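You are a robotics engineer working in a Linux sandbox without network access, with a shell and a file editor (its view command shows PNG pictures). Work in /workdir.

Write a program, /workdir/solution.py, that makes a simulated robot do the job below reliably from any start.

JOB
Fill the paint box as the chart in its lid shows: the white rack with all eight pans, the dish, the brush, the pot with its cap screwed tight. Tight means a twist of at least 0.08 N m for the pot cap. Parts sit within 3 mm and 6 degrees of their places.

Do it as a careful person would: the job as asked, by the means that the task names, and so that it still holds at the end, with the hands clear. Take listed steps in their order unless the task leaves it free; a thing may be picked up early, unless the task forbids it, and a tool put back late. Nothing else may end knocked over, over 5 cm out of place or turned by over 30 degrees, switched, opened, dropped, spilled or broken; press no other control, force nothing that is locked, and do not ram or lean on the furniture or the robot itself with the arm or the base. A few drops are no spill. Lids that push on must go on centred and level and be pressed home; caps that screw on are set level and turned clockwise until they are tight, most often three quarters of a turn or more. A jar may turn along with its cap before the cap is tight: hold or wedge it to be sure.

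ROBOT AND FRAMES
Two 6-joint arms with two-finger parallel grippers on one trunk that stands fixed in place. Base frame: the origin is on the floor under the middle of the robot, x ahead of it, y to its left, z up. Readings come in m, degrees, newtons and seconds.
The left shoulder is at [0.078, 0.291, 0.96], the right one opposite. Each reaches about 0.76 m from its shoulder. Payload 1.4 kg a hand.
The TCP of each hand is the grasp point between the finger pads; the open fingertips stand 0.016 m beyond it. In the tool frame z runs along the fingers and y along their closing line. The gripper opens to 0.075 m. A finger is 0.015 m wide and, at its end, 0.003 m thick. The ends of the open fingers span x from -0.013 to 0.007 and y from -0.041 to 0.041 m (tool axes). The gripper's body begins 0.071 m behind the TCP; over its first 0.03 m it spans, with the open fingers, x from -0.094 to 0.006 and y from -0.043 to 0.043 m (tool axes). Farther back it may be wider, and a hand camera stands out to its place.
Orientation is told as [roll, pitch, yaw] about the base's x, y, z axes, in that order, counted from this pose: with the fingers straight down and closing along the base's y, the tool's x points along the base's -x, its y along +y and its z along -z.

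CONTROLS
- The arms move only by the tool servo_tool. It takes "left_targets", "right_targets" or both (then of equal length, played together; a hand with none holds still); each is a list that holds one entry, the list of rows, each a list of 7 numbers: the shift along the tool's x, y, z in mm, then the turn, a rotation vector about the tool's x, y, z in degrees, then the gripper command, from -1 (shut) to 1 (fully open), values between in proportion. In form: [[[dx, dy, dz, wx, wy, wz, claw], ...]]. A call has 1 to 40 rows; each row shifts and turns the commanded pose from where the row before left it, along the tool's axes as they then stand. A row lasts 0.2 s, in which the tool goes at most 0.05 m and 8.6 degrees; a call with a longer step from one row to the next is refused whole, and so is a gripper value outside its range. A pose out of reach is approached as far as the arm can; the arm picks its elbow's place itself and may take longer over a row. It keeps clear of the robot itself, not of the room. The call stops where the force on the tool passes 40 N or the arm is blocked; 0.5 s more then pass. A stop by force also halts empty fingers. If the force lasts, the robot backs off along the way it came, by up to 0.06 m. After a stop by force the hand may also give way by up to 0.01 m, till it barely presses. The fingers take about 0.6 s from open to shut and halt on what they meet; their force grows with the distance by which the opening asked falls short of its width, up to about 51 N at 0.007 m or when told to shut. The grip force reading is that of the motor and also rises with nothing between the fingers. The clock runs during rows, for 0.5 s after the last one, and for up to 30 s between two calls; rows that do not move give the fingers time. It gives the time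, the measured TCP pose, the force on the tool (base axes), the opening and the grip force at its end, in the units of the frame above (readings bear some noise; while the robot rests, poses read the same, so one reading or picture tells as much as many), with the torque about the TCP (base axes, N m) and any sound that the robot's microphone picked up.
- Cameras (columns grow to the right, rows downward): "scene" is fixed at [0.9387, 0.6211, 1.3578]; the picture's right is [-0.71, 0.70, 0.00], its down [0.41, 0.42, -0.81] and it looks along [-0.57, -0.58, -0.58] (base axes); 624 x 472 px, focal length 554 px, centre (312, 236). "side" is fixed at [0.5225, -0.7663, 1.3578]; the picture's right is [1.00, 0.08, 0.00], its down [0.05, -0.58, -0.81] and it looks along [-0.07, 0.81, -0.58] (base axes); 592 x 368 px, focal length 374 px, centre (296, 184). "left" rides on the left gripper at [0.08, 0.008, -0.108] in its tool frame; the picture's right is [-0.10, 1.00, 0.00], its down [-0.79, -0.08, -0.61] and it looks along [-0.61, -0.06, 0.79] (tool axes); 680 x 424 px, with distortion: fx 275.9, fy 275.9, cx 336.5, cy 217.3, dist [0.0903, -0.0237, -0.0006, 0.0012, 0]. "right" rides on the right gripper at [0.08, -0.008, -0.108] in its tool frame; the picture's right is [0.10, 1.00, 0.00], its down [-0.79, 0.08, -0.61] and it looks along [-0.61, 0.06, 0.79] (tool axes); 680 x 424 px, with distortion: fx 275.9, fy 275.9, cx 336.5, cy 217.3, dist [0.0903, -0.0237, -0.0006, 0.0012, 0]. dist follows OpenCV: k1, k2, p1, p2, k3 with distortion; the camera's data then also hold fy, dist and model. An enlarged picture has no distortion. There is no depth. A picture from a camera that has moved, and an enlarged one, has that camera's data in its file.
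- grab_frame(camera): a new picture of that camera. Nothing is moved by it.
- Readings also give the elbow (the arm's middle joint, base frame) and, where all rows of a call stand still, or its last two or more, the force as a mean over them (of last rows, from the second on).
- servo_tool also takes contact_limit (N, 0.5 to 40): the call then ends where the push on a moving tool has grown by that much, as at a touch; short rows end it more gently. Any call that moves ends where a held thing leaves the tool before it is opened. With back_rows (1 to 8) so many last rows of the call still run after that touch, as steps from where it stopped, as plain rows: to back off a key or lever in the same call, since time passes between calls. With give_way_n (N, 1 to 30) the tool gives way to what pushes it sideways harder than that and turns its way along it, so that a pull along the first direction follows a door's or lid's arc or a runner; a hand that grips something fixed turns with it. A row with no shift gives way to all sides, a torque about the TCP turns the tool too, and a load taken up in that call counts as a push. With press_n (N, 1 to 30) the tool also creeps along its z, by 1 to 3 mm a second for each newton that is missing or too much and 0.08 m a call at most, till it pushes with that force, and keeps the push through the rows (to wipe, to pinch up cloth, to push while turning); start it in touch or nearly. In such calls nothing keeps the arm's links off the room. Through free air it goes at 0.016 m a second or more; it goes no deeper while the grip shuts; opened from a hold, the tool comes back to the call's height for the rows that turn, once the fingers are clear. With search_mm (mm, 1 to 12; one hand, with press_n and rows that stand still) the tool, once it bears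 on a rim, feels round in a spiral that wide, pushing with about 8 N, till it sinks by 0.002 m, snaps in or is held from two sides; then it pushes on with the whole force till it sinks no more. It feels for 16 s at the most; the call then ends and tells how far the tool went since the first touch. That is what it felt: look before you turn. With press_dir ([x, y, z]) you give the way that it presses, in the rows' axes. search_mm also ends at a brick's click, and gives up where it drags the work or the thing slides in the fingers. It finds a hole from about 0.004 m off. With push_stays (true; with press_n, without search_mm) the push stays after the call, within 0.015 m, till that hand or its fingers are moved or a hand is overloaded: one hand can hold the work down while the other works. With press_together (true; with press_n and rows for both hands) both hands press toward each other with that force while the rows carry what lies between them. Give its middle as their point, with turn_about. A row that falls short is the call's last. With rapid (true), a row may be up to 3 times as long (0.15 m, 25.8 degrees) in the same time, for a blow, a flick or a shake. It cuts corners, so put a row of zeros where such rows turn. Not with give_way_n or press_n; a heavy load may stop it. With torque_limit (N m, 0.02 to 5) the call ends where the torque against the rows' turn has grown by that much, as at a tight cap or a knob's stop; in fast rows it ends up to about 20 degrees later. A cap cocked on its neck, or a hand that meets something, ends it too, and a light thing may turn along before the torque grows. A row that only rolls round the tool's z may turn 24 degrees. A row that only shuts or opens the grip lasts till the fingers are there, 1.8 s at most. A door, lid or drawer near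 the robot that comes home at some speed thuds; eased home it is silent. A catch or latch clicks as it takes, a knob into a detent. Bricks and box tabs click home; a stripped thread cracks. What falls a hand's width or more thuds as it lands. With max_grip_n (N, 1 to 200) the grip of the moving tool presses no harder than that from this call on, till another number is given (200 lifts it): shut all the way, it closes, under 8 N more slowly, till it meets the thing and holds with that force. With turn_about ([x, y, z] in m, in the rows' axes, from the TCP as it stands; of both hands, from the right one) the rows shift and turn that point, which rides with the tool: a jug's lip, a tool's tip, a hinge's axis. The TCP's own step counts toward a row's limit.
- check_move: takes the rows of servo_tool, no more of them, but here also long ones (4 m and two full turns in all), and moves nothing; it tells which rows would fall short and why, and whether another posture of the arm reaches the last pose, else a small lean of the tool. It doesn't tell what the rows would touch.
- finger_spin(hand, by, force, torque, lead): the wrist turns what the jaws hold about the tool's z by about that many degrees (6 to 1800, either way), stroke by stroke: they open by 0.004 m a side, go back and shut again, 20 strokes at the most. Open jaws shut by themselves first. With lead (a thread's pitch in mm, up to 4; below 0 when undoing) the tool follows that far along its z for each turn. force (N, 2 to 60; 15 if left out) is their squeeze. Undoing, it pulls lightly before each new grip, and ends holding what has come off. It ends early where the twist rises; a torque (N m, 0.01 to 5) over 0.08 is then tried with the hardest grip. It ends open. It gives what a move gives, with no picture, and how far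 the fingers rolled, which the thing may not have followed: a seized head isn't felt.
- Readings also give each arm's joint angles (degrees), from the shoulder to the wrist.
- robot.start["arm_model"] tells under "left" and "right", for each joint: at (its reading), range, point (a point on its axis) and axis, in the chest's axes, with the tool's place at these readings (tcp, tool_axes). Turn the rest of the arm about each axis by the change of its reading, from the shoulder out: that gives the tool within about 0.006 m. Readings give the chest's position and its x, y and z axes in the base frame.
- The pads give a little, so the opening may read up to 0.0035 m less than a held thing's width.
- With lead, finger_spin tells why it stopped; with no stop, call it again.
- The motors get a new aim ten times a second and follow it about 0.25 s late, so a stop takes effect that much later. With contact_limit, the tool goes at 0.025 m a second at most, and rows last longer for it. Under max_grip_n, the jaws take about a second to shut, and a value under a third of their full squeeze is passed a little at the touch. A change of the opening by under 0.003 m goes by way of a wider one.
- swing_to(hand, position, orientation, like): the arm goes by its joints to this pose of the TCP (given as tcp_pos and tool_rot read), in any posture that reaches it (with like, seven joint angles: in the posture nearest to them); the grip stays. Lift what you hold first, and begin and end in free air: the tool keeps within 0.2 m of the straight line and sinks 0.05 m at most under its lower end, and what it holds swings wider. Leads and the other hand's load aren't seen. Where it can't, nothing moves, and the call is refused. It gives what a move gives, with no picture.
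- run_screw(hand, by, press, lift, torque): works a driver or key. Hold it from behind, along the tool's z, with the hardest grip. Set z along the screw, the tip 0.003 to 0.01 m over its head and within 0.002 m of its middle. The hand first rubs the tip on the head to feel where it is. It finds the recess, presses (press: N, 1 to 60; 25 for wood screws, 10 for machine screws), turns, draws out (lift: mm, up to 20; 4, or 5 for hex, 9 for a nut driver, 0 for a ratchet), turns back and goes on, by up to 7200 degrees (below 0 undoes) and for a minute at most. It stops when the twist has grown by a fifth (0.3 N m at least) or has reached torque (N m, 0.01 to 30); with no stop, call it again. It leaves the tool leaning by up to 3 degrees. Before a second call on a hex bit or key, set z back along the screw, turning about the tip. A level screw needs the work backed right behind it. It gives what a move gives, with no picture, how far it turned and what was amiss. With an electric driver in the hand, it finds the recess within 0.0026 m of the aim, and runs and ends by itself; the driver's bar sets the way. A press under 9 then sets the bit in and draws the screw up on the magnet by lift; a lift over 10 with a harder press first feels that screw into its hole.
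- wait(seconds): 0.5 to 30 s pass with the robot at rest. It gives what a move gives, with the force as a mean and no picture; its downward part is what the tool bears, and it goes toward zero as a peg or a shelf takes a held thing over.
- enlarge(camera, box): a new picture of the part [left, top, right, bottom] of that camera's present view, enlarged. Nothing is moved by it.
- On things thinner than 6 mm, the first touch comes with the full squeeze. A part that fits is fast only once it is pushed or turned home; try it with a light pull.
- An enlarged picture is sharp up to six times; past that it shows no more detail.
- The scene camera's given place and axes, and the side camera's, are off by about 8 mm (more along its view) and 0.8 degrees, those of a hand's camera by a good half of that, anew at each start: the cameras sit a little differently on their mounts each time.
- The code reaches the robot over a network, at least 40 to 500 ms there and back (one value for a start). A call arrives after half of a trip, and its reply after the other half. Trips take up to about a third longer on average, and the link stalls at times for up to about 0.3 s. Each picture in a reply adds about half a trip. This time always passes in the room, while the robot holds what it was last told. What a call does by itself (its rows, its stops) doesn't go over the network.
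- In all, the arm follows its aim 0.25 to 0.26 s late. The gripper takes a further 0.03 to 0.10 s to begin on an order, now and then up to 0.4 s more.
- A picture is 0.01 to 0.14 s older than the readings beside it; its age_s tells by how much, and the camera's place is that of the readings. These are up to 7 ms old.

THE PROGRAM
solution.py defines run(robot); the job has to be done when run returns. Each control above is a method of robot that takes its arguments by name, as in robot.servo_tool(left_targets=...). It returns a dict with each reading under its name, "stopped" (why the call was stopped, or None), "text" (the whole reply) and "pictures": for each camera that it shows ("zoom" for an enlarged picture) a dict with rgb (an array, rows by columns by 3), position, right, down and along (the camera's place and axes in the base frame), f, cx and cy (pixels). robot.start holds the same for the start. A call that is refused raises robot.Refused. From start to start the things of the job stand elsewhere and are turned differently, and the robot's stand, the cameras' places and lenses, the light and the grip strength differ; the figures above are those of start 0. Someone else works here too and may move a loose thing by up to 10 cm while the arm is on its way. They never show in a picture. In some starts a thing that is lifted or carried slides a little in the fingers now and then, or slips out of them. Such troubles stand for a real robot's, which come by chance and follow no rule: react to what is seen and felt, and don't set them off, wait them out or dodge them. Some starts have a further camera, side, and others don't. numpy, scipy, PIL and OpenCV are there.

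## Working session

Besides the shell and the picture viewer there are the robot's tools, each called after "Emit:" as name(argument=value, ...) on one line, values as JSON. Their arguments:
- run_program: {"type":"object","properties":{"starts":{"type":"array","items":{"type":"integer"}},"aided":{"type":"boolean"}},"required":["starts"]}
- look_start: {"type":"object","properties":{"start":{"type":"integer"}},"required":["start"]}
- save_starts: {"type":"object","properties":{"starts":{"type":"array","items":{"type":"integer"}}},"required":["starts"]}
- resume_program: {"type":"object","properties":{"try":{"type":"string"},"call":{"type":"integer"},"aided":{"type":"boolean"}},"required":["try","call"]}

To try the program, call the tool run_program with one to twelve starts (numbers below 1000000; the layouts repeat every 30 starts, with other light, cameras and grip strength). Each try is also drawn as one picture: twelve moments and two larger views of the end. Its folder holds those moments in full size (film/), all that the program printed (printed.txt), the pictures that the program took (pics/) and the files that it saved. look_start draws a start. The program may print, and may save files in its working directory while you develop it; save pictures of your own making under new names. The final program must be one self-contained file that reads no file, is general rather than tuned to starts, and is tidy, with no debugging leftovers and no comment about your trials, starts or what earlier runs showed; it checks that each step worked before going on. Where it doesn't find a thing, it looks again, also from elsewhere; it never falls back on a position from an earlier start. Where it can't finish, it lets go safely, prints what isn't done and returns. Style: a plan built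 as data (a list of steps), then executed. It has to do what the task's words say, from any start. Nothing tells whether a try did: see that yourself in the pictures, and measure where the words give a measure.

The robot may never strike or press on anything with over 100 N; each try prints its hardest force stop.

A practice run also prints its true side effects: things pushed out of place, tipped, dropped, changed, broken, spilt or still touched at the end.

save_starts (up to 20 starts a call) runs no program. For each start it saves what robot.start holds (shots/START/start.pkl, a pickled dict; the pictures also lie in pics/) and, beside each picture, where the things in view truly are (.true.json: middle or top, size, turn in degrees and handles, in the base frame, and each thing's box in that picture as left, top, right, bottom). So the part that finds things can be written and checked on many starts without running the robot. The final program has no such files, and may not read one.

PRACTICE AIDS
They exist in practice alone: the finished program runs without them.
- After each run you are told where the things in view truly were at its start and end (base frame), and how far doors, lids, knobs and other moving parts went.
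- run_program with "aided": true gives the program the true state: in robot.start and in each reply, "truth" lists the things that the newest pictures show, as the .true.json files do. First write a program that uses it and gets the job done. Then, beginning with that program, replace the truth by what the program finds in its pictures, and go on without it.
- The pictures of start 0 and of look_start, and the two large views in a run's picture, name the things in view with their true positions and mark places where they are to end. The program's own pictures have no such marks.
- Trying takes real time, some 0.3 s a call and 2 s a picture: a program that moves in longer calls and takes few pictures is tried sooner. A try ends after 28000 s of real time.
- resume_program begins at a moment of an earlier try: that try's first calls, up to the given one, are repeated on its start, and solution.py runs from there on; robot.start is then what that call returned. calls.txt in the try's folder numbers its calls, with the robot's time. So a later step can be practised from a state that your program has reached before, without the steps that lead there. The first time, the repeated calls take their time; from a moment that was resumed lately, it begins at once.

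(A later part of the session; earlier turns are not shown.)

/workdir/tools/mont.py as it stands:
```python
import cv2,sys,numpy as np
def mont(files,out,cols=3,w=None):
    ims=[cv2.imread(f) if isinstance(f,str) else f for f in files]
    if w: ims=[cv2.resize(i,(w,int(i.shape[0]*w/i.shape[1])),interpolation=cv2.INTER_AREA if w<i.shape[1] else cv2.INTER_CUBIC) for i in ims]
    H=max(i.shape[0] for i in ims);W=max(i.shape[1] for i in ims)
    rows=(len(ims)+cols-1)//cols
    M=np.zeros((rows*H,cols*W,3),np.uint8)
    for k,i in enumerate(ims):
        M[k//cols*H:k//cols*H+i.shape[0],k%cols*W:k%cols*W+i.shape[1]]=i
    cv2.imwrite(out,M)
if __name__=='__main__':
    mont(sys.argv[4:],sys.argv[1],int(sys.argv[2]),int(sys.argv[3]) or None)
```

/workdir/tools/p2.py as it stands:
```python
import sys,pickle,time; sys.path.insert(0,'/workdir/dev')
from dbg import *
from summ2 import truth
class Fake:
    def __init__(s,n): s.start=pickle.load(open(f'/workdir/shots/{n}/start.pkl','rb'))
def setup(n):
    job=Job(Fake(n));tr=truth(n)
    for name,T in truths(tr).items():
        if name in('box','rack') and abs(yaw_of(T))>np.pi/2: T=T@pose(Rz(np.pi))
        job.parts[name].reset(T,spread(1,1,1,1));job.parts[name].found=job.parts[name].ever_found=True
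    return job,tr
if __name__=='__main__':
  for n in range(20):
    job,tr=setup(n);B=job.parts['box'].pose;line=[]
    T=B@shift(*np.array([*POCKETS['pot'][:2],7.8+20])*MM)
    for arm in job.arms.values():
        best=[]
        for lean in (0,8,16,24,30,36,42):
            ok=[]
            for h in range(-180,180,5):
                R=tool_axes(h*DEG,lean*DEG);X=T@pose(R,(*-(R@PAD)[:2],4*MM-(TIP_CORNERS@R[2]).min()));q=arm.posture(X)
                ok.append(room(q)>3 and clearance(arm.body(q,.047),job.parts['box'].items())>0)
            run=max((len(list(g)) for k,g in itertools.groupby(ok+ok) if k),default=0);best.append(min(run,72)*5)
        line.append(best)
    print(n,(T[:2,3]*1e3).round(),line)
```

```bash
cd /workdir && cat src/f_arm.py; cat tools/wrap_topple.py tools/p5.py dev/rp.py dev/dbg.py tools/x3.py; ls runs | tail -30
```

```text
# ---------------------------------------------------------------- moving an arm with soft joints

# How far each joint trails its aim: after a long move, more for each N m of burden, and when nudged forward or back.
TRAIL, BURDENED_TRAIL = np.array([[0.34, 0.12, 0.08, 0.56, 0.6, 0.4], [0, 0.15, 0.15, 0, 0, 0]]) * DEG
BREAKAWAY = np.array([[0.26, 0.75, 0.32, 0.39, 0.49, 0.1], [0.25, 1.03, 0.45, 0.39, 0.5, 0.1]]) * DEG
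# The robot keeps its last aim until the new one differs enough; a twitch of the last joint sees to that.
TWITCH = np.array([0, 0, 0, 0, 0, 0.65]) * DEG
TOOL_DOUBT, TOOL_JITTER = spread(1.1, 1.1, 0.28, 0.28), spread(0.15, 0.15, 0.04, 0.04)
NUDGE_SCATTER, NUDGE_REACH = np.array([0.2, 0.12, 0.13, 0.13, 0.11, 0.1]) * DEG, 2.5 * DEG
STIFFNESS = np.array([80, 80, 80, 10, 10, 10])
FULL_WIDTH = 0.075


def reported_pose(reply, hand):
    R = Rotation.from_euler("xyz", reply[f"{hand}_tool_rot"], degrees=True).as_matrix()
    return pose(R @ DOWN, reply[f"{hand}_tcp_pos"])


class Arm:
    """One arm. Postures are joint readings; poses are where the tool truly is, as the filter has it."""

    def __init__(self, robot, kalman, hand):
        self.robot, self.hand = robot, hand
        pivot, L = shift(*shoulder(hand)), lever(-shoulder(hand))
        doubt = np.diag(np.r_[np.array([8, 2.5, 4]) * MM, np.array([0.3, 0.5, 0.15]) * DEG] ** 2)
        self.base = Frame(kalman, pivot @ pose(Ry(-DEG)) @ inverse(pivot), L @ doubt @ L.T)
        self.linkage = Linkage(kalman, hand, self.base)
        self.tool = Frame(kalman, np.eye(4), TOOL_DOUBT, self.linkage)
        self.aim = reported_pose(robot.start, hand)
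        self.mount = inverse(self.aim) @ camera_pose(robot.start["pictures"][hand])
        self.camera = Frame(kalman, self.mount, spread(3, 5, 0.4, 0.4), self.tool)
        self.opening, self.width, self.breakaway = FULL_WIDTH, robot.start[f"{hand}_width"], BREAKAWAY.copy()
        self.linkage.read(joints(hand, self.aim))
        self.load = 0.0

    @property
    def q(self):
        return self.linkage.q

    def read(self, T):
        """Takes in a pose as the motors report it; the farther the arm went, the less its last error holds."""
        q = joints(self.hand, T)
        if q is not None:
            travel = np.abs(q - self.q).max()
            keep = np.exp(-travel / (30 * DEG))
            self.tool.local = nudge(np.eye(4), keep * offset(self.tool.local, np.eye(4)))
            self.tool.fade(keep)
            self.tool.loosen((1 - keep ** 2) * TOOL_DOUBT + min(1, travel / (0.2 * DEG)) * TOOL_JITTER)
            swing = np.kron(np.eye(2), T[:3, :3].T) @ jacobian(self.hand, q, T[:3, 3])[:, 0] * min(abs(q - self.q)[0] / 2, 0.8 * PLAY)
            self.tool.loosen(np.outer(swing, swing))
            self.linkage.read(q)

    def posture(self, T):
        """The readings at which the tool, coming from where it is, truly is at a pose; or None."""
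        q = joints(self.hand, inverse(self.base.local) @ T @ inverse(self.tool.local))
        if q is None:
            return None
        q = q - self.linkage.errors(q)
        if abs(q[0] - self.q[0]) > 0.05 * DEG:
            q[0] += self.linkage.play + PLAY * np.sign(q[0] - self.q[0])
        return q

    def pose_at(self, q):
        return self.base.local @ forward(self.hand, q + self.linkage.errors(q)) @ self.tool.local

    def body(self, q, width):
        points = body_points(self.hand, q + self.linkage.errors(q), width)
        return np.c_[apply(self.base.local, points[:, :3]), points[:, 3]]

    def rows_to(self, target):
        """The rows that aim the joints at a posture, higher by what the load makes them sag."""
        claw, rows = float(np.clip(2 * self.opening / FULL_WIDTH - 1, -1, 1)), []
        q = target + jacobian(self.hand, target, forward(self.hand, target)[:3, 3])[2] * self.load / STIFFNESS
        start, way = self.aim, offset(forward(self.hand, q), self.aim)
        count = int(max(np.linalg.norm(way[:3]) / 0.048, np.linalg.norm(way[3:]) / (8.3 * DEG))) + 1
        for k in range(1, count + 1):
            step = inverse(self.aim) @ nudge(start, way * k / count)
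            move, twist = (step[:3, 3] / MM).round(1), (turn_vector(step[:3, :3]) / DEG).round(2)
            self.aim = self.aim @ pose(turn(twist * DEG), move * MM)
            rows.append([*move.tolist(), *twist.tolist(), claw])
        return rows

    def send(self, aims, **options):
        """Aims the joints at each posture in turn, and gives the robot's last reply."""
        rows = [row for target in aims for row in self.rows_to(target)]
        for first in range(0, len(rows), 40):
            try:
                reply = self.robot.servo_tool(**{f"{self.hand}_targets": [rows[first:first + 40]]}, **options)
            except self.robot.Refused as refusal:
                reply = {**self.robot.wait(seconds=0.5), "stopped": str(refusal)}
            self.width = reply[f"{self.hand}_width"]
            self.read(reported_pose(reply, self.hand))
            short = [key for key in reply if "out of reach" in key]
            if reply["stopped"] or short:
                self.renew_aim(reply)
                raise Trouble(f"the {self.hand} arm was stopped: {reply['stopped'] or short[0]}")
        return reply

    def renew_aim(self, reply):
        """After a stop the robot's aim is not known; a swing to where the tool stands sets it."""
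        self.aim = reported_pose(reply, self.hand)
        with contextlib.suppress(self.robot.Refused):
            reply = self.robot.swing_to(hand=self.hand, position=reply[f"{self.hand}_tcp_pos"], orientation=reply[f"{self.hand}_tool_rot"])
            self.read(reported_pose(reply, self.hand))

    def trail(self, q):
        return TRAIL + BURDENED_TRAIL * np.abs(burden(self.hand, q))

    def follow(self, postures, pace=3.5 * DEG, **options):
        """Goes through postures, aiming ahead by what the joints trail, and comes to rest without strain."""
        aims, last = [], self.q
        for q in postures:
            lead = self.trail(q) * np.tanh((q - last) / (0.3 * DEG))
            count = int(max(np.abs(q - last).max() / pace, np.abs(offset(forward(self.hand, q), forward(self.hand, last))[3:]).sum() / (1.7 * pace))) + 1
            aims += [last + (q - last) * k / count + lead for k in range(1, count + 1)]
            last = q
        return self.send([*aims, aims[-1] + TWITCH, aims[-1] - TWITCH, last + TWITCH, last], **options)

    def glide(self, T, pace=1.0 * DEG):
        """Goes to a pose nearby, about straight."""
        start = self.tool.pose
        way = offset(T, start)
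        count = int(np.linalg.norm(way[:3]) / 0.03) + 1
        postures = [self.posture(nudge(start, way * k / count)) for k in range(1, count + 1)]
        if min(map(room, postures)) < 0:
            raise Trouble(f"the {self.hand} arm cannot reach there")
        self.follow(postures, pace)

    def drag(self, T):
        """Pulls something over the table, aiming beyond the pose by what friction holds back."""
        beyond = np.zeros(6)
        for _ in range(5):
            self.glide(nudge(T, beyond), 0.7 * DEG)
            left = offset(T, self.tool.pose) / UNITS * [1, 1, 0, 0, 0, 1]
            if np.abs(left).max() < 2.5:
                break
            beyond += np.clip(left, -12, 12) * UNITS
        self.send([self.q + TWITCH, self.q])

    def error(self, T, point):
        """The twist, at a point given in the tool's frame, that would bring the tool to a pose."""
        return offset(T @ shift(*point), self.tool.pose @ shift(*point))

    def settle(self, T, point, tolerance):
        """Nudges as few joints as will do until the tool is at a pose, within a tolerance in mm and degrees."""
        tolerance, misses = np.array(tolerance) * UNITS, []
        for _ in range(8):
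            error = self.error(T, point) / tolerance
            misses.append(np.abs(error).max())
            if misses[-1] < 1 or len(misses) > 3 and min(misses[-3:]) > max(2.5, 0.8 * misses[-4]):
                break
            J = jacobian(self.hand, self.q, apply(forward(self.hand, self.q), np.array(point))) / tolerance[:, None]
            J, error, options = np.vstack([J, np.eye(6) / NUDGE_REACH]), np.pad(error, (0, 6)), []
            for moved in list(itertools.product((False, True), repeat=6))[1:]:
                change = np.linalg.lstsq(J * moved, error, rcond=1e-9)[0] * moved
                options.append((((J @ change - error) ** 2).sum() + 0.5 * ((J * NUDGE_SCATTER * moved) ** 2).sum(), tuple(change)))
            change = np.array(min(options)[1])
            change *= min(1, 1.5 * NUDGE_REACH / np.abs(change).max())
            if room(self.q + change) < -0.5:
                break
            self.nudge_joints(change)

    def nudge_joints(self, change):
        """Breaks the joints loose for a small change, and learns how much that takes."""
        start, sign = self.q, np.sign(change)
        if sign[0]:
            change[0] += self.linkage.play + PLAY * sign[0]
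        side, joint = (sign < 0).astype(int), np.arange(6)
        peak = start + change + sign * self.breakaway[side, joint]
        self.send([peak + TWITCH, peak - TWITCH, peak + TWITCH, start + change - TWITCH, start + change])
        self.breakaway[side, joint] += 0.5 * sign * np.clip(start + change - self.q, -0.3 * DEG, 0.3 * DEG)
        self.breakaway = np.clip(self.breakaway, BREAKAWAY - 0.3 * DEG, BREAKAWAY + 0.5 * DEG)

    def strain(self, force, point):
        """How far beyond the joints to aim for the tool to push with a force at a point."""
        J = jacobian(self.hand, self.q, apply(forward(self.hand, self.q), np.array(point)))
        return J[:3].T @ force / STIFFNESS

    def press(self, newtons, point):
        """Pushes straight down on what the tool touches, and lets off again."""
        strain = self.strain(-newtons * UP, point)
        strain += self.trail(self.q) * np.tanh(strain / (0.5 * DEG))
        ramp = np.linspace(0, 1, int(np.abs(strain).max() / (2 * DEG)) + 3)[1:]
        start = self.q
        self.send([start + strain * share for share in (*ramp, 1, 1)])
        pressed = self.q
        self.send([pressed + (start + strain - pressed) * (1 - share) for share in ramp])

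    def grip(self, opening, **options):
        """Sets the jaws and waits for them; they take longer to shut gently than to open."""
        self.opening = opening
        self.send([self.q] * (3 if opening else 6), **options)
import sys; sys.path.insert(0,'/workdir/dev')
from tr import *
def body(robot,G):
    sol.ATTEMPTS=3;G.limit=1500
    job=Job(robot);job.get_bearings();w=job.world;job.plan=G.plan=make_plan(w.chart())
    def topple(name,axes):
        part=job.parts[name];turns=part.handling.turns
        for _ in range(2):
            job.find(part)
            places=[T@s for T in itertools.islice(free_spots(w,part,part.pose[:3,3]),120) for s in spins(2)]
            keys=[(arm,i) for arm in w.arms.values() for i,(g,h) in enumerate(part.grasps) if g is not RAKE and not g.headings and any(points_down(pose(axes)@t@h) for t in turns)]
            m=move_to_spot(w,part,stances(w,part,part.pose,turns,1,keys),[T@part.lying(axes) for T in places],None,5)
            if not m: G.P('TROUBLE no topple',name);return
            before=levelled(part.pose[:3,:3])[2].copy();job.make(m);t=robot.truth[INV[name]];G.P('DROP toppled',name,t['centre'],t['tilt'],part.found,part.pose[2,:3].round(1))
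            if np.abs(before-part.pose[2,:3]).max()>.5: return
    pans=sorted(PAINTS,key=lambda p:abs(job.parts[p].pose[0,3]-.43))[:3]
    for name,axes in ((pans[0],Rx(60*DEG)),(pans[0],Rx(150*DEG)),(pans[1],Ry(70*DEG)),(pans[2],Rx(60*DEG)),('pot',Rx(70*DEG))):
        sol.attempt(topple,name,axes)
    job.plan=G.plan=[s for s in job.plan if s.part in pans+['pot']]
    for n in pans+['pot']: job.parts[n].found=False;job.parts[n].reset(on_table(*(job.parts[n].pose[:2,3]+.015),0),spread(2,1,1,3))
    job.work_through();job.withdraw();print([(s.part,job.done(s)) for s in job.plan])
def run(robot): main(robot,body)
"""offline: righting plans for fallen pans/pot"""
import sys,time; sys.path.insert(0,'/workdir/tools')
from p3 import *
rng=np.random.default_rng(int(sys.argv[1]))
def ln(T): return np.arcsin(-T[2,0])/DEG
for n in map(int,sys.argv[2:]):
  for face in (Rx(np.pi/2),Ry(np.pi/2),Rx(np.pi)):
    job,tr=setup(n);w=job.world;w.table.grazed_by=lambda p:False;fake_table(job);plan=make_plan(PAINTS)
    name=rng.choice(list(PAINTS)+['pot']);part=job.parts[name];step=[s for s in plan if s.part==name][0]
    if not part.found: continue
    part.reset(on_table(*part.pose[:2,3],rng.uniform(0,6.3))@part.lying(face),spread(1,1,1,1));t0=time.time();line='%d %s %s %s:'%(n,name,face[2].round(),part.pose[:2,3].round(2))
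    try:
        for k in range(7):
            m=choose_move(w,part,step,job.grudges)
            line+=' %s:%s%.0f/%.0f'%(m.part.name[:3],m.arm.hand[0],m.grip.width,ln(m.part.pose@m.pick.turn@m.hold))
            if m.spot is None: line+=' SEAT';break
            line+='>%.0f@%.2f,%.2f(%.0f)'%(ln(m.spot@m.place.turn@m.hold),*m.spot[:2,3],m.cost);m.part.reset(m.spot,spread(1,1,1,1));m.part.rest()
    except Trouble as t: line+=' **%s**'%t
    print(line,'%.0fs'%(time.time()-t0),flush=True)
"""replay a run up to a call, pickle the job"""
import sys,os; sys.path.insert(0,'/workdir/dev')
from dbg import *
from rec import *
class Halt(BaseException): pass
class Dummy:
    Refused=Replay.Refused
def replay(run,call):
    R=Replay(run);box={}
    o=sol.choose_move
    def cm(*a):
        if R.i>=call: raise Halt()
        return o(*a)
    sol.choose_move=cm
    job=Job(R);sol.ATTEMPTS=3
    try:
        job.carry_out()
    except Halt: pass
    sol.choose_move=o
    freeze(job,job.plan,R.start,R.truth,f'/workdir/runs/{run}/job{R.i}.pkl')
def freeze(job,plan,start,truth,f):
    d=Dummy();d.start=start;d.truth=truth;keep=job.world.robot;job.world.robot=d
    for a in job.arms.values(): a.robot=d
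    pickle.dump((job,plan),open(f,'wb'))
    job.world.robot=keep
    for a in job.arms.values(): a.robot=keep
def thaw(f):
    import __main__;__main__.Dummy=Dummy
    job,plan=pickle.load(open('/workdir/runs/'+f,'rb'))
    for p in job.parts.values(): p.grasps=[(RAKE if g==RAKE else g,h) for g,h in p.grasps]
    return job,plan
if __name__=='__main__': replay(sys.argv[1],int(sys.argv[2]))
import sys; sys.path.insert(0,'/workdir/tools')
from sol import *
import sol
from mont import mont
np.set_printoptions(precision=2,suppress=True,linewidth=170)
U=np.repeat([1e3,1/DEG],3)
NAME={'paint box':'box','pan rack':'rack','mixing dish':'dish','paint brush':'brush','water pot':'pot','pot cap':'cap',**{c+' paint pan':c for c in PAINTS}}
def tpose(t): return on_table(*t['centre'][:2],(t['yaw']+90)*DEG)
def truths(tr): return {NAME[n]:tpose(t) for n,t in tr.items() if n in NAME}
def perr(name,T,Tt):
    per={'pot':90,'cap':1e-3,'box':360,'brush':360}.get(name,180);d=(yaw_of(T)-yaw_of(Tt))/DEG
    return np.r_[(T[:2,3]-Tt[:2,3])*1e3,(d+per/2)%per-per/2]
def draw(view,items,k=1,others=()):
    im=cv2.resize(np.clip(view.rgb[:,:,::-1],0,255).astype(np.uint8),None,fx=k,fy=k,interpolation=cv2.INTER_CUBIC)
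    for i,(shape,T) in enumerate(items):
        o=Outline(view,shape,T,[*items[:i],*items[i+1:],*others],2000,1.5)
        for u in view.project(apply(T,o.points)): cv2.circle(im,tuple(int(x) for x in (((u+.5)*k-.5)*8).round()),5,(0,255,0),-1,cv2.LINE_AA,3)
    return im
"""replay a run and store, for each noted view, the strange map"""
import sys,importlib,time; sys.path.insert(0,'/workdir/dev')
if len(sys.argv)>3: sys.modules['sol']=importlib.import_module(sys.argv[3])
from rp import *
run=sys.argv[1];log=[]
on=TableMap.note;ob=TableMap.bears
def note(self,view,items):
    free = cv2.erode(view.beside(items), np.ones((7, 7)))
    raw = view.from_above(~wooden(cv2.GaussianBlur(view.rgb, (0, 0), 0.8)) * free) > 0.6
    log.append(('note',RR[0].i,np.packbits(raw),np.packbits(view.from_above(free)>0.9),cv2.imencode('.jpg',np.clip(view.rgb[:,:,::-1],0,255).astype(np.uint8))[1],view.T.copy(),view.name,raw.shape))
    on(self,view,items)
def bears(self,part):
    log.append(('bears',RR[0].i,part.name,part.corners(),part.corners(0.016)));ob(self,part)
TableMap.note=note;TableMap.bears=bears
RR=[];oi=Replay.__init__
def ini(s,*a): oi(s,*a);RR.append(s)
Replay.__init__=ini
replay(run,int(sys.argv[2]))
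pickle.dump(log,open(f'/workdir/runs/{run}/maplog.pkl','wb'))
029_start157
029_start158
030_start126
030_start180
030_start181
030_start187
030_start189
030_start190
030_start193
030_start198
031_start126
031_start211
031_start216
031_start219
031_start222
031_start223
031_start226
031_start228
032_start211
032_start240
032_start241
032_start242
032_start244
032_start245
032_start248
032_start251
032_start254
032_start255
032_start256
032_start257
```

```bash
cd /workdir; cat tools/im.py tools/p3.py tools/p7.py tools/tv.sh; cat dev/rec.py; grep -n "pot\|cap" runs/032_start211/trace.txt | head -70
```

```text
"""im.py RUN n n n n -> /tmp/a.png"""
import sys,cv2,numpy as np,glob
sys.path.insert(0,'/workdir/tools')
from mont import mont
ims=[]
for a in sys.argv[1:]:
    if '_' in a: run=a;continue
    fs=sorted(glob.glob(f'/workdir/runs/{run}/dbg/*.jpg'));f=min(fs,key=lambda f:abs(int(f[-8:-4])-int(a)))
    im=cv2.resize(cv2.imread(f),(600,374));cv2.putText(im,run[4:]+' '+f[-8:-4],(5,18),0,.6,(255,255,255),2);ims.append(im)
mont(ims,'/tmp/a.png',2 if len(ims)<=4 else 3,600 if len(ims)<=4 else 500)
import sys,pickle,time; sys.path.insert(0,'/workdir/dev')
from p2 import *
def lean(m): return np.arccos(-m.hold[2,2])/DEG*np.sign(LEANS[m.grasp%len(LEANS)]+1e-6)
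def fake_table(job):
    w=job.world;bx=job.parts['box'].pose[0,3]
    for p in job.parts.values():
        if p.found: w.table.bears(p)
    w.table.covered[:]=(TABLE_CELLS[...,0]>bx+.04)&(np.abs(TABLE_CELLS[...,1]-job.parts['box'].pose[1,3])>.21)
def simulate(job,only=None):
    w=job.world;w.table.grazed_by=lambda p:False;line='';fake_table(job);job.plan=make_plan(PAINTS);worst=0
    while step:=job.next_step():
        part,home=job.parts[step.part],job.parts[step.home]
        if part.found and (only is None or step.part in only):
            try:
                for k in range(6):
                    m=choose_move(w,part,step,job.grudges)
                    line+=' %s:%s%.0f/%.0f%s(%.0f)'%(m.part.name[:3],m.arm.hand[0],m.grip.width,lean(m),'s%.0f'%(m.place.sweep/DEG) if m.place.sweep else '',m.cost)
                    if m.spot is None: break
                    line+='@%.2f,%.2f'%tuple(m.spot[:2,3])+(str((offset(m.spot,m.part.pose)/UNITS)[[0,1,5]].round()) if m.part.name=='box' else '');m.part.reset(m.spot,spread(1,1,1,1))
            except Trouble as t:
                line+=' **%s**'%t;job.failures[step.part]+=2;continue
        part.reset(step.seat,spread(1,1,1,1),home);part.found=part.ever_found=True;part.seat=step.seat
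    return line
if __name__=='__main__':
  for n in map(int,sys.argv[1:]) if len(sys.argv)>1 else range(20):
    job,tr=setup(n);t0=time.time();print(n,simulate(job),'%.0fs'%(time.time()-t0),flush=True)
import sys; sys.path.insert(0,'/workdir/dev'); sys.path.insert(0,'/workdir/tools')
from p3 import *
for n,name in [(0,'pot'),(9,'cap'),(16,'cap')]:
    job,tr=setup(n);t0=time.time();print(n,simulate(job,['pot','cap']),'%.0fs'%(time.time()-t0))
#!/bin/bash
grep "PICK\|DROP\|ABOUT\|rummage\|recover\|squeeze\|TROUB\|UNSEAT\|SOUND\|poor\|LOST\|weak\|set\b\|cpu\|found\|approached False" runs/$1/trace.txt | cut -c1-${2:-150}
import pickle,time,cv2,numpy as np
class Rec:
    """Wraps the robot; logs calls, with pictures as PNG/JPEG bytes."""
    def __init__(s,robot):
        s._r=robot;s.start=robot.start;s.Refused=robot.Refused;s.log=[('start',{},s.pack(robot.start))];s.truth={}
        s.note(robot.start)
    def note(s,r):
        for t in r.get('truth',[]): s.truth[t['name']]=t
    def pack(s,r):
        r={k:v for k,v in r.items() if k not in('arm_model',)}
        if r.get('pictures'): r['pictures']={k:{**p,'rgb':cv2.imencode('.png',p['rgb'])[1]} for k,p in r['pictures'].items()}
        return r
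    def __getattr__(s,name):
        def call(**k):
            r=getattr(s._r,name)(**k);s.log.append((name,k,s.pack(r)));s.note(r);return r
        return call
    def save(s,name='rec.pkl'):
        for i in range(0,len(s.log),200): pickle.dump(s.log[i:i+200],open(name+str(i//200),'wb'))
def unpack(r):
    r=dict(r)
    if r.get('pictures'): r['pictures']={k:{**p,'rgb':cv2.imdecode(p['rgb'],1)} for k,p in r['pictures'].items()}
    return r
def load(run):
    import glob
    return [x for f in sorted(glob.glob(f'/workdir/runs/{run}/rec.pkl*'),key=lambda f:int(f.split('pkl')[1])) for x in pickle.load(open(f,'rb'))]
class Replay:
    class Refused(Exception): pass
    def __init__(s,run):
        s.log=load(run);s.start=unpack(s.log[0][2]);s.i=0;s.truth={t['name']:t for t in s.start.get('truth',[])}
    def __getattr__(s,name):
        def call(**k):
            if name=='enlarge' and s.log[s.i+1][0]!='enlarge':
                n,kk,r=s.log[s.i];p=list(unpack(r)['pictures'].values())[0];print('(no zoom)');return {'pictures':{'zoom':p}}
            s.i+=1;n,kk,r=s.log[s.i]
            if (n in('enlarge','grab_frame'))!=(name in('enlarge','grab_frame')): raise RuntimeError(f'replay {s.i}: {n} vs {name}')
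            r=unpack(r)
            for t in r.get('truth',[]): s.truth[t['name']]=t
            if n in('enlarge','grab_frame'):
                p=list(r['pictures'].values())[0];r['pictures']={'zoom':p,kk['camera']:p}
            return r
        return call
5:[11 16]    found pot [ 774. -243.] err [-8.7  8.3 -0.7] z 0.774 tilt 0
13:[11 16]    found cap [ 582. -246.] err [-2.7  3.6 -0. ] z 0.766 tilt 0
97:[207 390] PICK rack left w 10.6 lean 30 cost 3.3 2.7 spot q [10. 58. 62. 29. 93.  7.]
114:[248 469] PICK rack left w 23.3 lean 8 cost 1.7 1.8 spot q [ 18.  48.  80.  51.  82. -86.]
155:[349 659] PICK box right w 6.7 lean 24 cost 2.2 2.2 spot q [10. 56. 67. 34. 93.  9.]
165:[366 699] PICK pot right w 0 lean -62 cost 8.1 8.1 spot q [  4.  82.  42.  -5.  75. -98.]
167:[369 714]  RAKE pot [0.783, -0.251, 0.774]
169:[377 738] PICK pot right w 40 lean 46 cost 5.5 6.0  q [ 3. 72. 44. 18. 89. -0.]
173:[388 767]  recover pot the right arm was stopped: stopped in row 21 (right hand): the held thing left the tool; the commanded pose is now the measured one
175:[390 768]  ABOUT pot err [ -1.5 134.6  32.8] z 0.774 tilt 180
176:[392 773]    found pot [ 609. -345.] err [ 5.2 -4.7 -0.1] z 0.774 tilt 180
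177:[392 773] PICK pot right w 29 lean 36 cost 3.9 4.6  q [-6. 49. 82. 14. 86. -4.]
180:[397 783]    poor pot 0.29 1.00
182:[401 790]  recover pot the pot is not held
183:[405 794] TROUBLE the pot is not held
184:[407 799]    found pot [ 610. -352.] err [  1.8 -11.7  -1.8] z 0.774 tilt 180
185:[417 824] PICK pot right w 29 lean 36 cost 4.6 4.6  q [ -7.  50.  79.  17.  76. -20.]
189:[427 845]  recover pot the pot is not held
190:[430 848]    found pot [ 613. -344.] err [ 0.5  0.6 -0.2] z 0.774 tilt 180
191:[430 848] TROUBLE the pot is not held
192:[430 848] PICK cap right w 37 lean 30 cost 2.4 4.3  q [ 5. 49. 84. 18. 91.  4.]
243:[511 962]  recover cap the cap does not go in
247:[523 983]    found cap [ 511. -361.] err [-5.3 -0.6  0. ] z 0.766 tilt 0
248:[523 983] TROUBLE the cap does not go in
249:[523 983] PICK cap right w 37 lean 24 cost 1.8 6.7  q [-8. 40. 98. 18. 92.  6.]
294:[597 1090]  recover cap the cap does not go in
298:[609 1112]    found cap [ 496. -270.] err [-5.8 -1.4  0. ] z 0.766 tilt 0
299:[609 1112] TROUBLE the cap does not go in
300:[621 1140] PICK cap right w 37 lean 36 cost 3.0 6.7  q [ 12.  48.  85.  47. 124.  86.]
349:[693 1256]  recover cap the cap does not go in
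354:[705 1279]    found cap [ 494. -270.] err [-4.5 -1.   0. ] z 0.766 tilt 0
355:[705 1279] TROUBLE the cap does not go in
356:[705 1279] PICK box right w 6.7 lean 24 cost 2.2 2.2 spot q [16. 55. 68. 34. 95. 15.]
388:[725 1324] PICK pot right w 40 lean 36 cost 3.3 4.3  q [ -2.  53.  76.  19. 104.  21.]
443:[802 1446]  recover pot the pot does not go in
445:[805 1456]    poor pot 0.26 1.00
450:[814 1468] TROUBLE the pot does not go in
451:[814 1468]  ABOUT pot err [-2.6 -9.3  2.2] z 0.774 tilt 180
452:[818 1483]    rummage pot [np.float64(0.64), np.float64(0.64), np.float64(0.64), np.float64(0.64), np.float64(0.59), np.float64(0.59)]
453:[820 1491]    found pot [481.  13.] err [ 6.5 -1.7 -0.6] z 0.774 tilt 180
454:[820 1491] PICK pot left w 40 lean 30 cost 3.9 3.3  q [ 37.  46.  87.  20. 106.  33.]
456:[825 1502]    poor pot 0.32 1.00
459:[838 1523]    poor pot 0.20 1.00
460:[838 1523]  recover pot the pot or the box is not where it should be
463:[841 1534]    poor pot 0.29 1.00
468:[850 1548]    found pot [483.  63.] err [-1.3 -7.6 -0.5] z 0.774 tilt 180
469:[850 1548] TROUBLE the pot or the box is not where it should be
470:[862 1579] PICK pot left w 29 lean 30 cost 3.2 4.0  q [29. 37. 99. 12. 90.  1.]
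474:[873 1602]  recover pot the pot is not held
476:[876 1606]    found pot [487.  63.] err [ 1.9 -8.5  0.2] z 0.774 tilt 179
477:[876 1606] TROUBLE the pot is not held
478:[876 1606] PICK cap right w 37 lean 16 cost 1.4 1.8 spot q [ 3. 42. 92. 30. 89.  2.]
485:[893 1652] PICK cap left w 37 lean 16 cost 1.8 2.9  q [37. 55. 68. 40. 87. -7.]
538:[973 1772]  recover cap the cap does not go in
544:[985 1792]    found cap [467.   1.] err [-3.4 -1.5  0. ] z 0.766 tilt 0
545:[985 1792] TROUBLE the cap does not go in
546:[985 1792] PICK cap left w 37 lean 8 cost 2.2 4.1  q [ 38.  63.  51.  61.  82. -65.]
```

```bash
cd /workdir && cat src/a_frames.py | sed -n 1,180p; cat tools/p2.py tools/build.py tools/ed.py
```

```text
"""Fills the paint box as the chart in its lid shows.

The parts are found by colour and measured by fitting their edges to the pictures. One Kalman
filter holds the places of the parts together with the errors of the arms and the cameras. The job
is a list of steps (see make_plan); each is carried out, looked at, and repeated if it did not hold.
Lengths are in metres, except in the tables of shapes and grips, which are in millimetres.
"""
import contextlib
import functools
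import heapq
import itertools
from collections import Counter, namedtuple

import cv2
import numpy as np
from scipy.optimize import linear_sum_assignment
from scipy.spatial import ConvexHull
from scipy.spatial.transform import Rotation

MM = 1e-3
DEG = np.pi / 180
UNITS = np.repeat([MM, DEG], 3)
TABLE = 0.76
SIDE = {"left": 1, "right": -1}
UP = np.array([0.0, 0.0, 1.0])


class Trouble(Exception):
    """A step could not be carried out as planned."""


# ---------------------------------------------------------------- poses and the arms' kinematics

DOWN = np.diag([-1.0, 1.0, -1.0])
LIMITS = np.array([[-148, 173], [-88, 118], [2, 175], [-88, 88], [2, 178], [-118, 118]]) * DEG
UPPER_ARM, FOREARM, FOREARM_BEND = 0.264, np.hypot(0.245, 0.06), np.arctan2(0.245, 0.06)
WRIST_TO_TCP = np.array([0.1663, 0.0, -0.044])
HAND_MIDDLE, HAND_WEIGHT = np.array([-0.04, 0, -0.125]), 12.0
WRIST_GIVE, PLAY = np.array([0, 0, 0, 0.65, 0.6, 0]) * DEG, 0.13 * DEG


def turn(vector):
    return cv2.Rodrigues(np.asarray(vector, float))[0]


def turn_vector(R):
    return Rotation.from_matrix(R).as_rotvec()


def Rx(a):
    return np.array([[1, 0, 0], [0, np.cos(a), -np.sin(a)], [0, np.sin(a), np.cos(a)]])


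def Ry(a):
    return np.array([[np.cos(a), 0, np.sin(a)], [0, 1, 0], [-np.sin(a), 0, np.cos(a)]])


def Rz(a):
    return np.array([[np.cos(a), -np.sin(a), 0], [np.sin(a), np.cos(a), 0], [0, 0, 1]])


def pose(R=np.eye(3), p=(0, 0, 0)):
    T = np.eye(4)
    T[:3, :3], T[:3, 3] = R, p
    return T


def shift(x=0.0, y=0.0, z=0.0):
    return pose(p=(x, y, z))


def on_table(x, y, yaw):
    return pose(Rz(yaw), (x, y, TABLE))


def yaw_of(T):
    return np.arctan2(T[1, 0], T[0, 0])


def levelled(R):
    """Axes turned by as little as makes one of them upright."""
    upward = max(np.vstack([R.T, -R.T]), key=lambda axis: axis[2])
    return Rotation.align_vectors([UP], [upward])[0].as_matrix() @ R


def inverse(T):
    return pose(T[:3, :3].T, -T[:3, :3].T @ T[:3, 3])


def apply(T, points):
    return points @ T[:3, :3].T + T[:3, 3]


def nudge(T, twist):
    """T shifted, and turned about its own origin, along the outer axes."""
    return pose(turn(twist[3:]) @ T[:3, :3], T[:3, 3] + twist[:3])


def offset(T, origin):
    """The twist that nudges origin to T."""
    return np.r_[T[:3, 3] - origin[:3, 3], turn_vector(T[:3, :3] @ origin[:3, :3].T)]


def lever(arm):
    """Carries a twist over to a point that lies `arm` from its pivot."""
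    A = np.eye(6)
    A[:3, 3:] = np.cross(arm, np.eye(3))
    return A


def spread(xy, z, tilt, yaw):
    """The covariance of a twist from its deviations in mm and degrees."""
    return np.diag([xy * MM, xy * MM, z * MM, tilt * DEG, tilt * DEG, yaw * DEG]) ** 2


def deviations(twist, doubt):
    return np.sqrt(twist @ np.linalg.solve(doubt, twist))


def tool_axes(heading, lean):
    """Fingers down, leaning towards the heading, and closing across it."""
    return Rz(heading) @ Ry(-lean) @ DOWN


def shoulder(hand):
    return np.array([0.06, 0.3 * SIDE[hand], 0.96])


def links(hand, q):
    """The frames of the six joints and of the TCP."""
    s = SIDE[hand]
    steps = (pose(Rz(-s * q[0]), shoulder(hand)), pose(Ry(q[1]), (0.02, 0, 0)),
             pose(Ry(q[2] - np.pi / 2), (0, 0, UPPER_ARM)), pose(Ry(q[3]), (0.245, 0, 0.06)),
             pose(Rz(s * (q[4] - np.pi / 2)), (0.074, 0, 0)), pose(Rx(-s * q[5])),
             pose(Ry(np.pi / 2), WRIST_TO_TCP))
    return np.array(list(itertools.accumulate(steps, np.matmul)))


def forward(hand, q):
    return links(hand, q)[-1]


def jacobian(hand, q, point):
    """The twist at a point of the hand for a turn of each joint."""
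    F, s = links(hand, q), SIDE[hand]
    axes = np.array([-s * F[0, :3, 2], F[1, :3, 1], F[2, :3, 1], F[3, :3, 1], s * F[4, :3, 2], -s * F[5, :3, 0]])
    return np.vstack([np.cross(axes, point - F[:6, :3, 3]).T, axes.T])


def burden(hand, q):
    """The torque of the hand's weight on each joint."""
    return jacobian(hand, q, apply(forward(hand, q), HAND_MIDDLE))[2] * -HAND_WEIGHT


def joints(hand, T):
    """The joint angles for a pose of the TCP, or None if it is too far."""
    s = SIDE[hand]
    R = T[:3, :3] @ Ry(-np.pi / 2)
    wrist = T[:3, 3] - R @ WRIST_TO_TCP - shoulder(hand)
    heading = np.arctan2(wrist[1], wrist[0])
    R = Rz(-heading) @ R
    yaw, pitch = np.arcsin(np.clip(R[1, 0], -1, 1)), np.arctan2(-R[2, 0], R[0, 0])
    R = Rz(-yaw) @ Ry(-pitch) @ R
    out, up = np.hypot(*wrist[:2]) - 0.02 - 0.074 * np.cos(pitch), wrist[2] + 0.074 * np.sin(pitch)
    cosine = (out ** 2 + up ** 2 - UPPER_ARM ** 2 - FOREARM ** 2) / (2 * UPPER_ARM * FOREARM)
    if abs(cosine) > 1:
        return None
    bend = np.arccos(cosine)
    lift = np.arctan2(out, up) - np.arctan2(FOREARM * np.sin(bend), UPPER_ARM + FOREARM * cosine)
    elbow = bend - FOREARM_BEND + np.pi / 2
    return np.array([-s * heading, lift, elbow, pitch - lift - elbow + np.pi / 2,
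                     np.pi / 2 + s * yaw, -s * np.arctan2(R[2, 1], R[1, 1])])


def room(q):
    """What a posture keeps from the joints' stops, in degrees, and from the stretched arm, in 2 mm."""
    if q is None:
        return -1.0
    slack = (UPPER_ARM + FOREARM) * (1 - np.cos((q[2] + FOREARM_BEND - np.pi / 2) / 2))
    return min((q - LIMITS[:, 0]).min() / DEG, (LIMITS[:, 1] - q).min() / DEG, slack / (2 * MM) - 1)
import sys,pickle,time; sys.path.insert(0,'/workdir/dev')
from dbg import *
from summ2 import truth
class Fake:
    def __init__(s,n): s.start=pickle.load(open(f'/workdir/shots/{n}/start.pkl','rb'))
def setup(n):
    job=Job(Fake(n));tr=truth(n)
    for name,T in truths(tr).items():
        if name in('box','rack') and abs(yaw_of(T))>np.pi/2: T=T@pose(Rz(np.pi))
        job.parts[name].reset(T,spread(1,1,1,1));job.parts[name].found=job.parts[name].ever_found=True
    return job,tr
if __name__=='__main__':
  for n in range(20):
    job,tr=setup(n);B=job.parts['box'].pose;line=[]
    T=B@shift(*np.array([*POCKETS['pot'][:2],7.8+20])*MM)
    for arm in job.arms.values():
        best=[]
        for lean in (0,8,16,24,30,36,42):
            ok=[]
            for h in range(-180,180,5):
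                R=tool_axes(h*DEG,lean*DEG);X=T@pose(R,(*-(R@PAD)[:2],4*MM-(TIP_CORNERS@R[2]).min()));q=arm.posture(X)
                ok.append(room(q)>3 and clearance(arm.body(q,.047),job.parts['box'].items())>0)
            run=max((len(list(g)) for k,g in itertools.groupby(ok+ok) if k),default=0);best.append(min(run,72)*5)
        line.append(best)
    print(n,(T[:2,3]*1e3).round(),line)
import glob,sys
src=[open(f).read().strip('\n') for f in sorted(glob.glob('/workdir/src/[a-z]_*.py'))]
text='\n\n\n'.join(src)+'\n'
open('/workdir/dev/sol.py','w').write(text)
if 'final' in sys.argv: open('/workdir/solution.py','w').write(text)
print(len(text.splitlines()),'lines')
def sub(f,a,b,n=1):
    f='/workdir/'+f;s=open(f).read();assert a in s,(f,a);assert n==0 or s.count(a)==n,(s.count(a),a);open(f,'w').write(s.replace(a,b))

def between(f,a,b,new):
    s=open(f).read();i=s.index(a);j=s.index(b,i);open(f,'w').write(s[:i]+new+s[j:])
```

```bash
cd /workdir && python tools/im.py 032_start211 392 397 430 820
```

```text
(no output)
```

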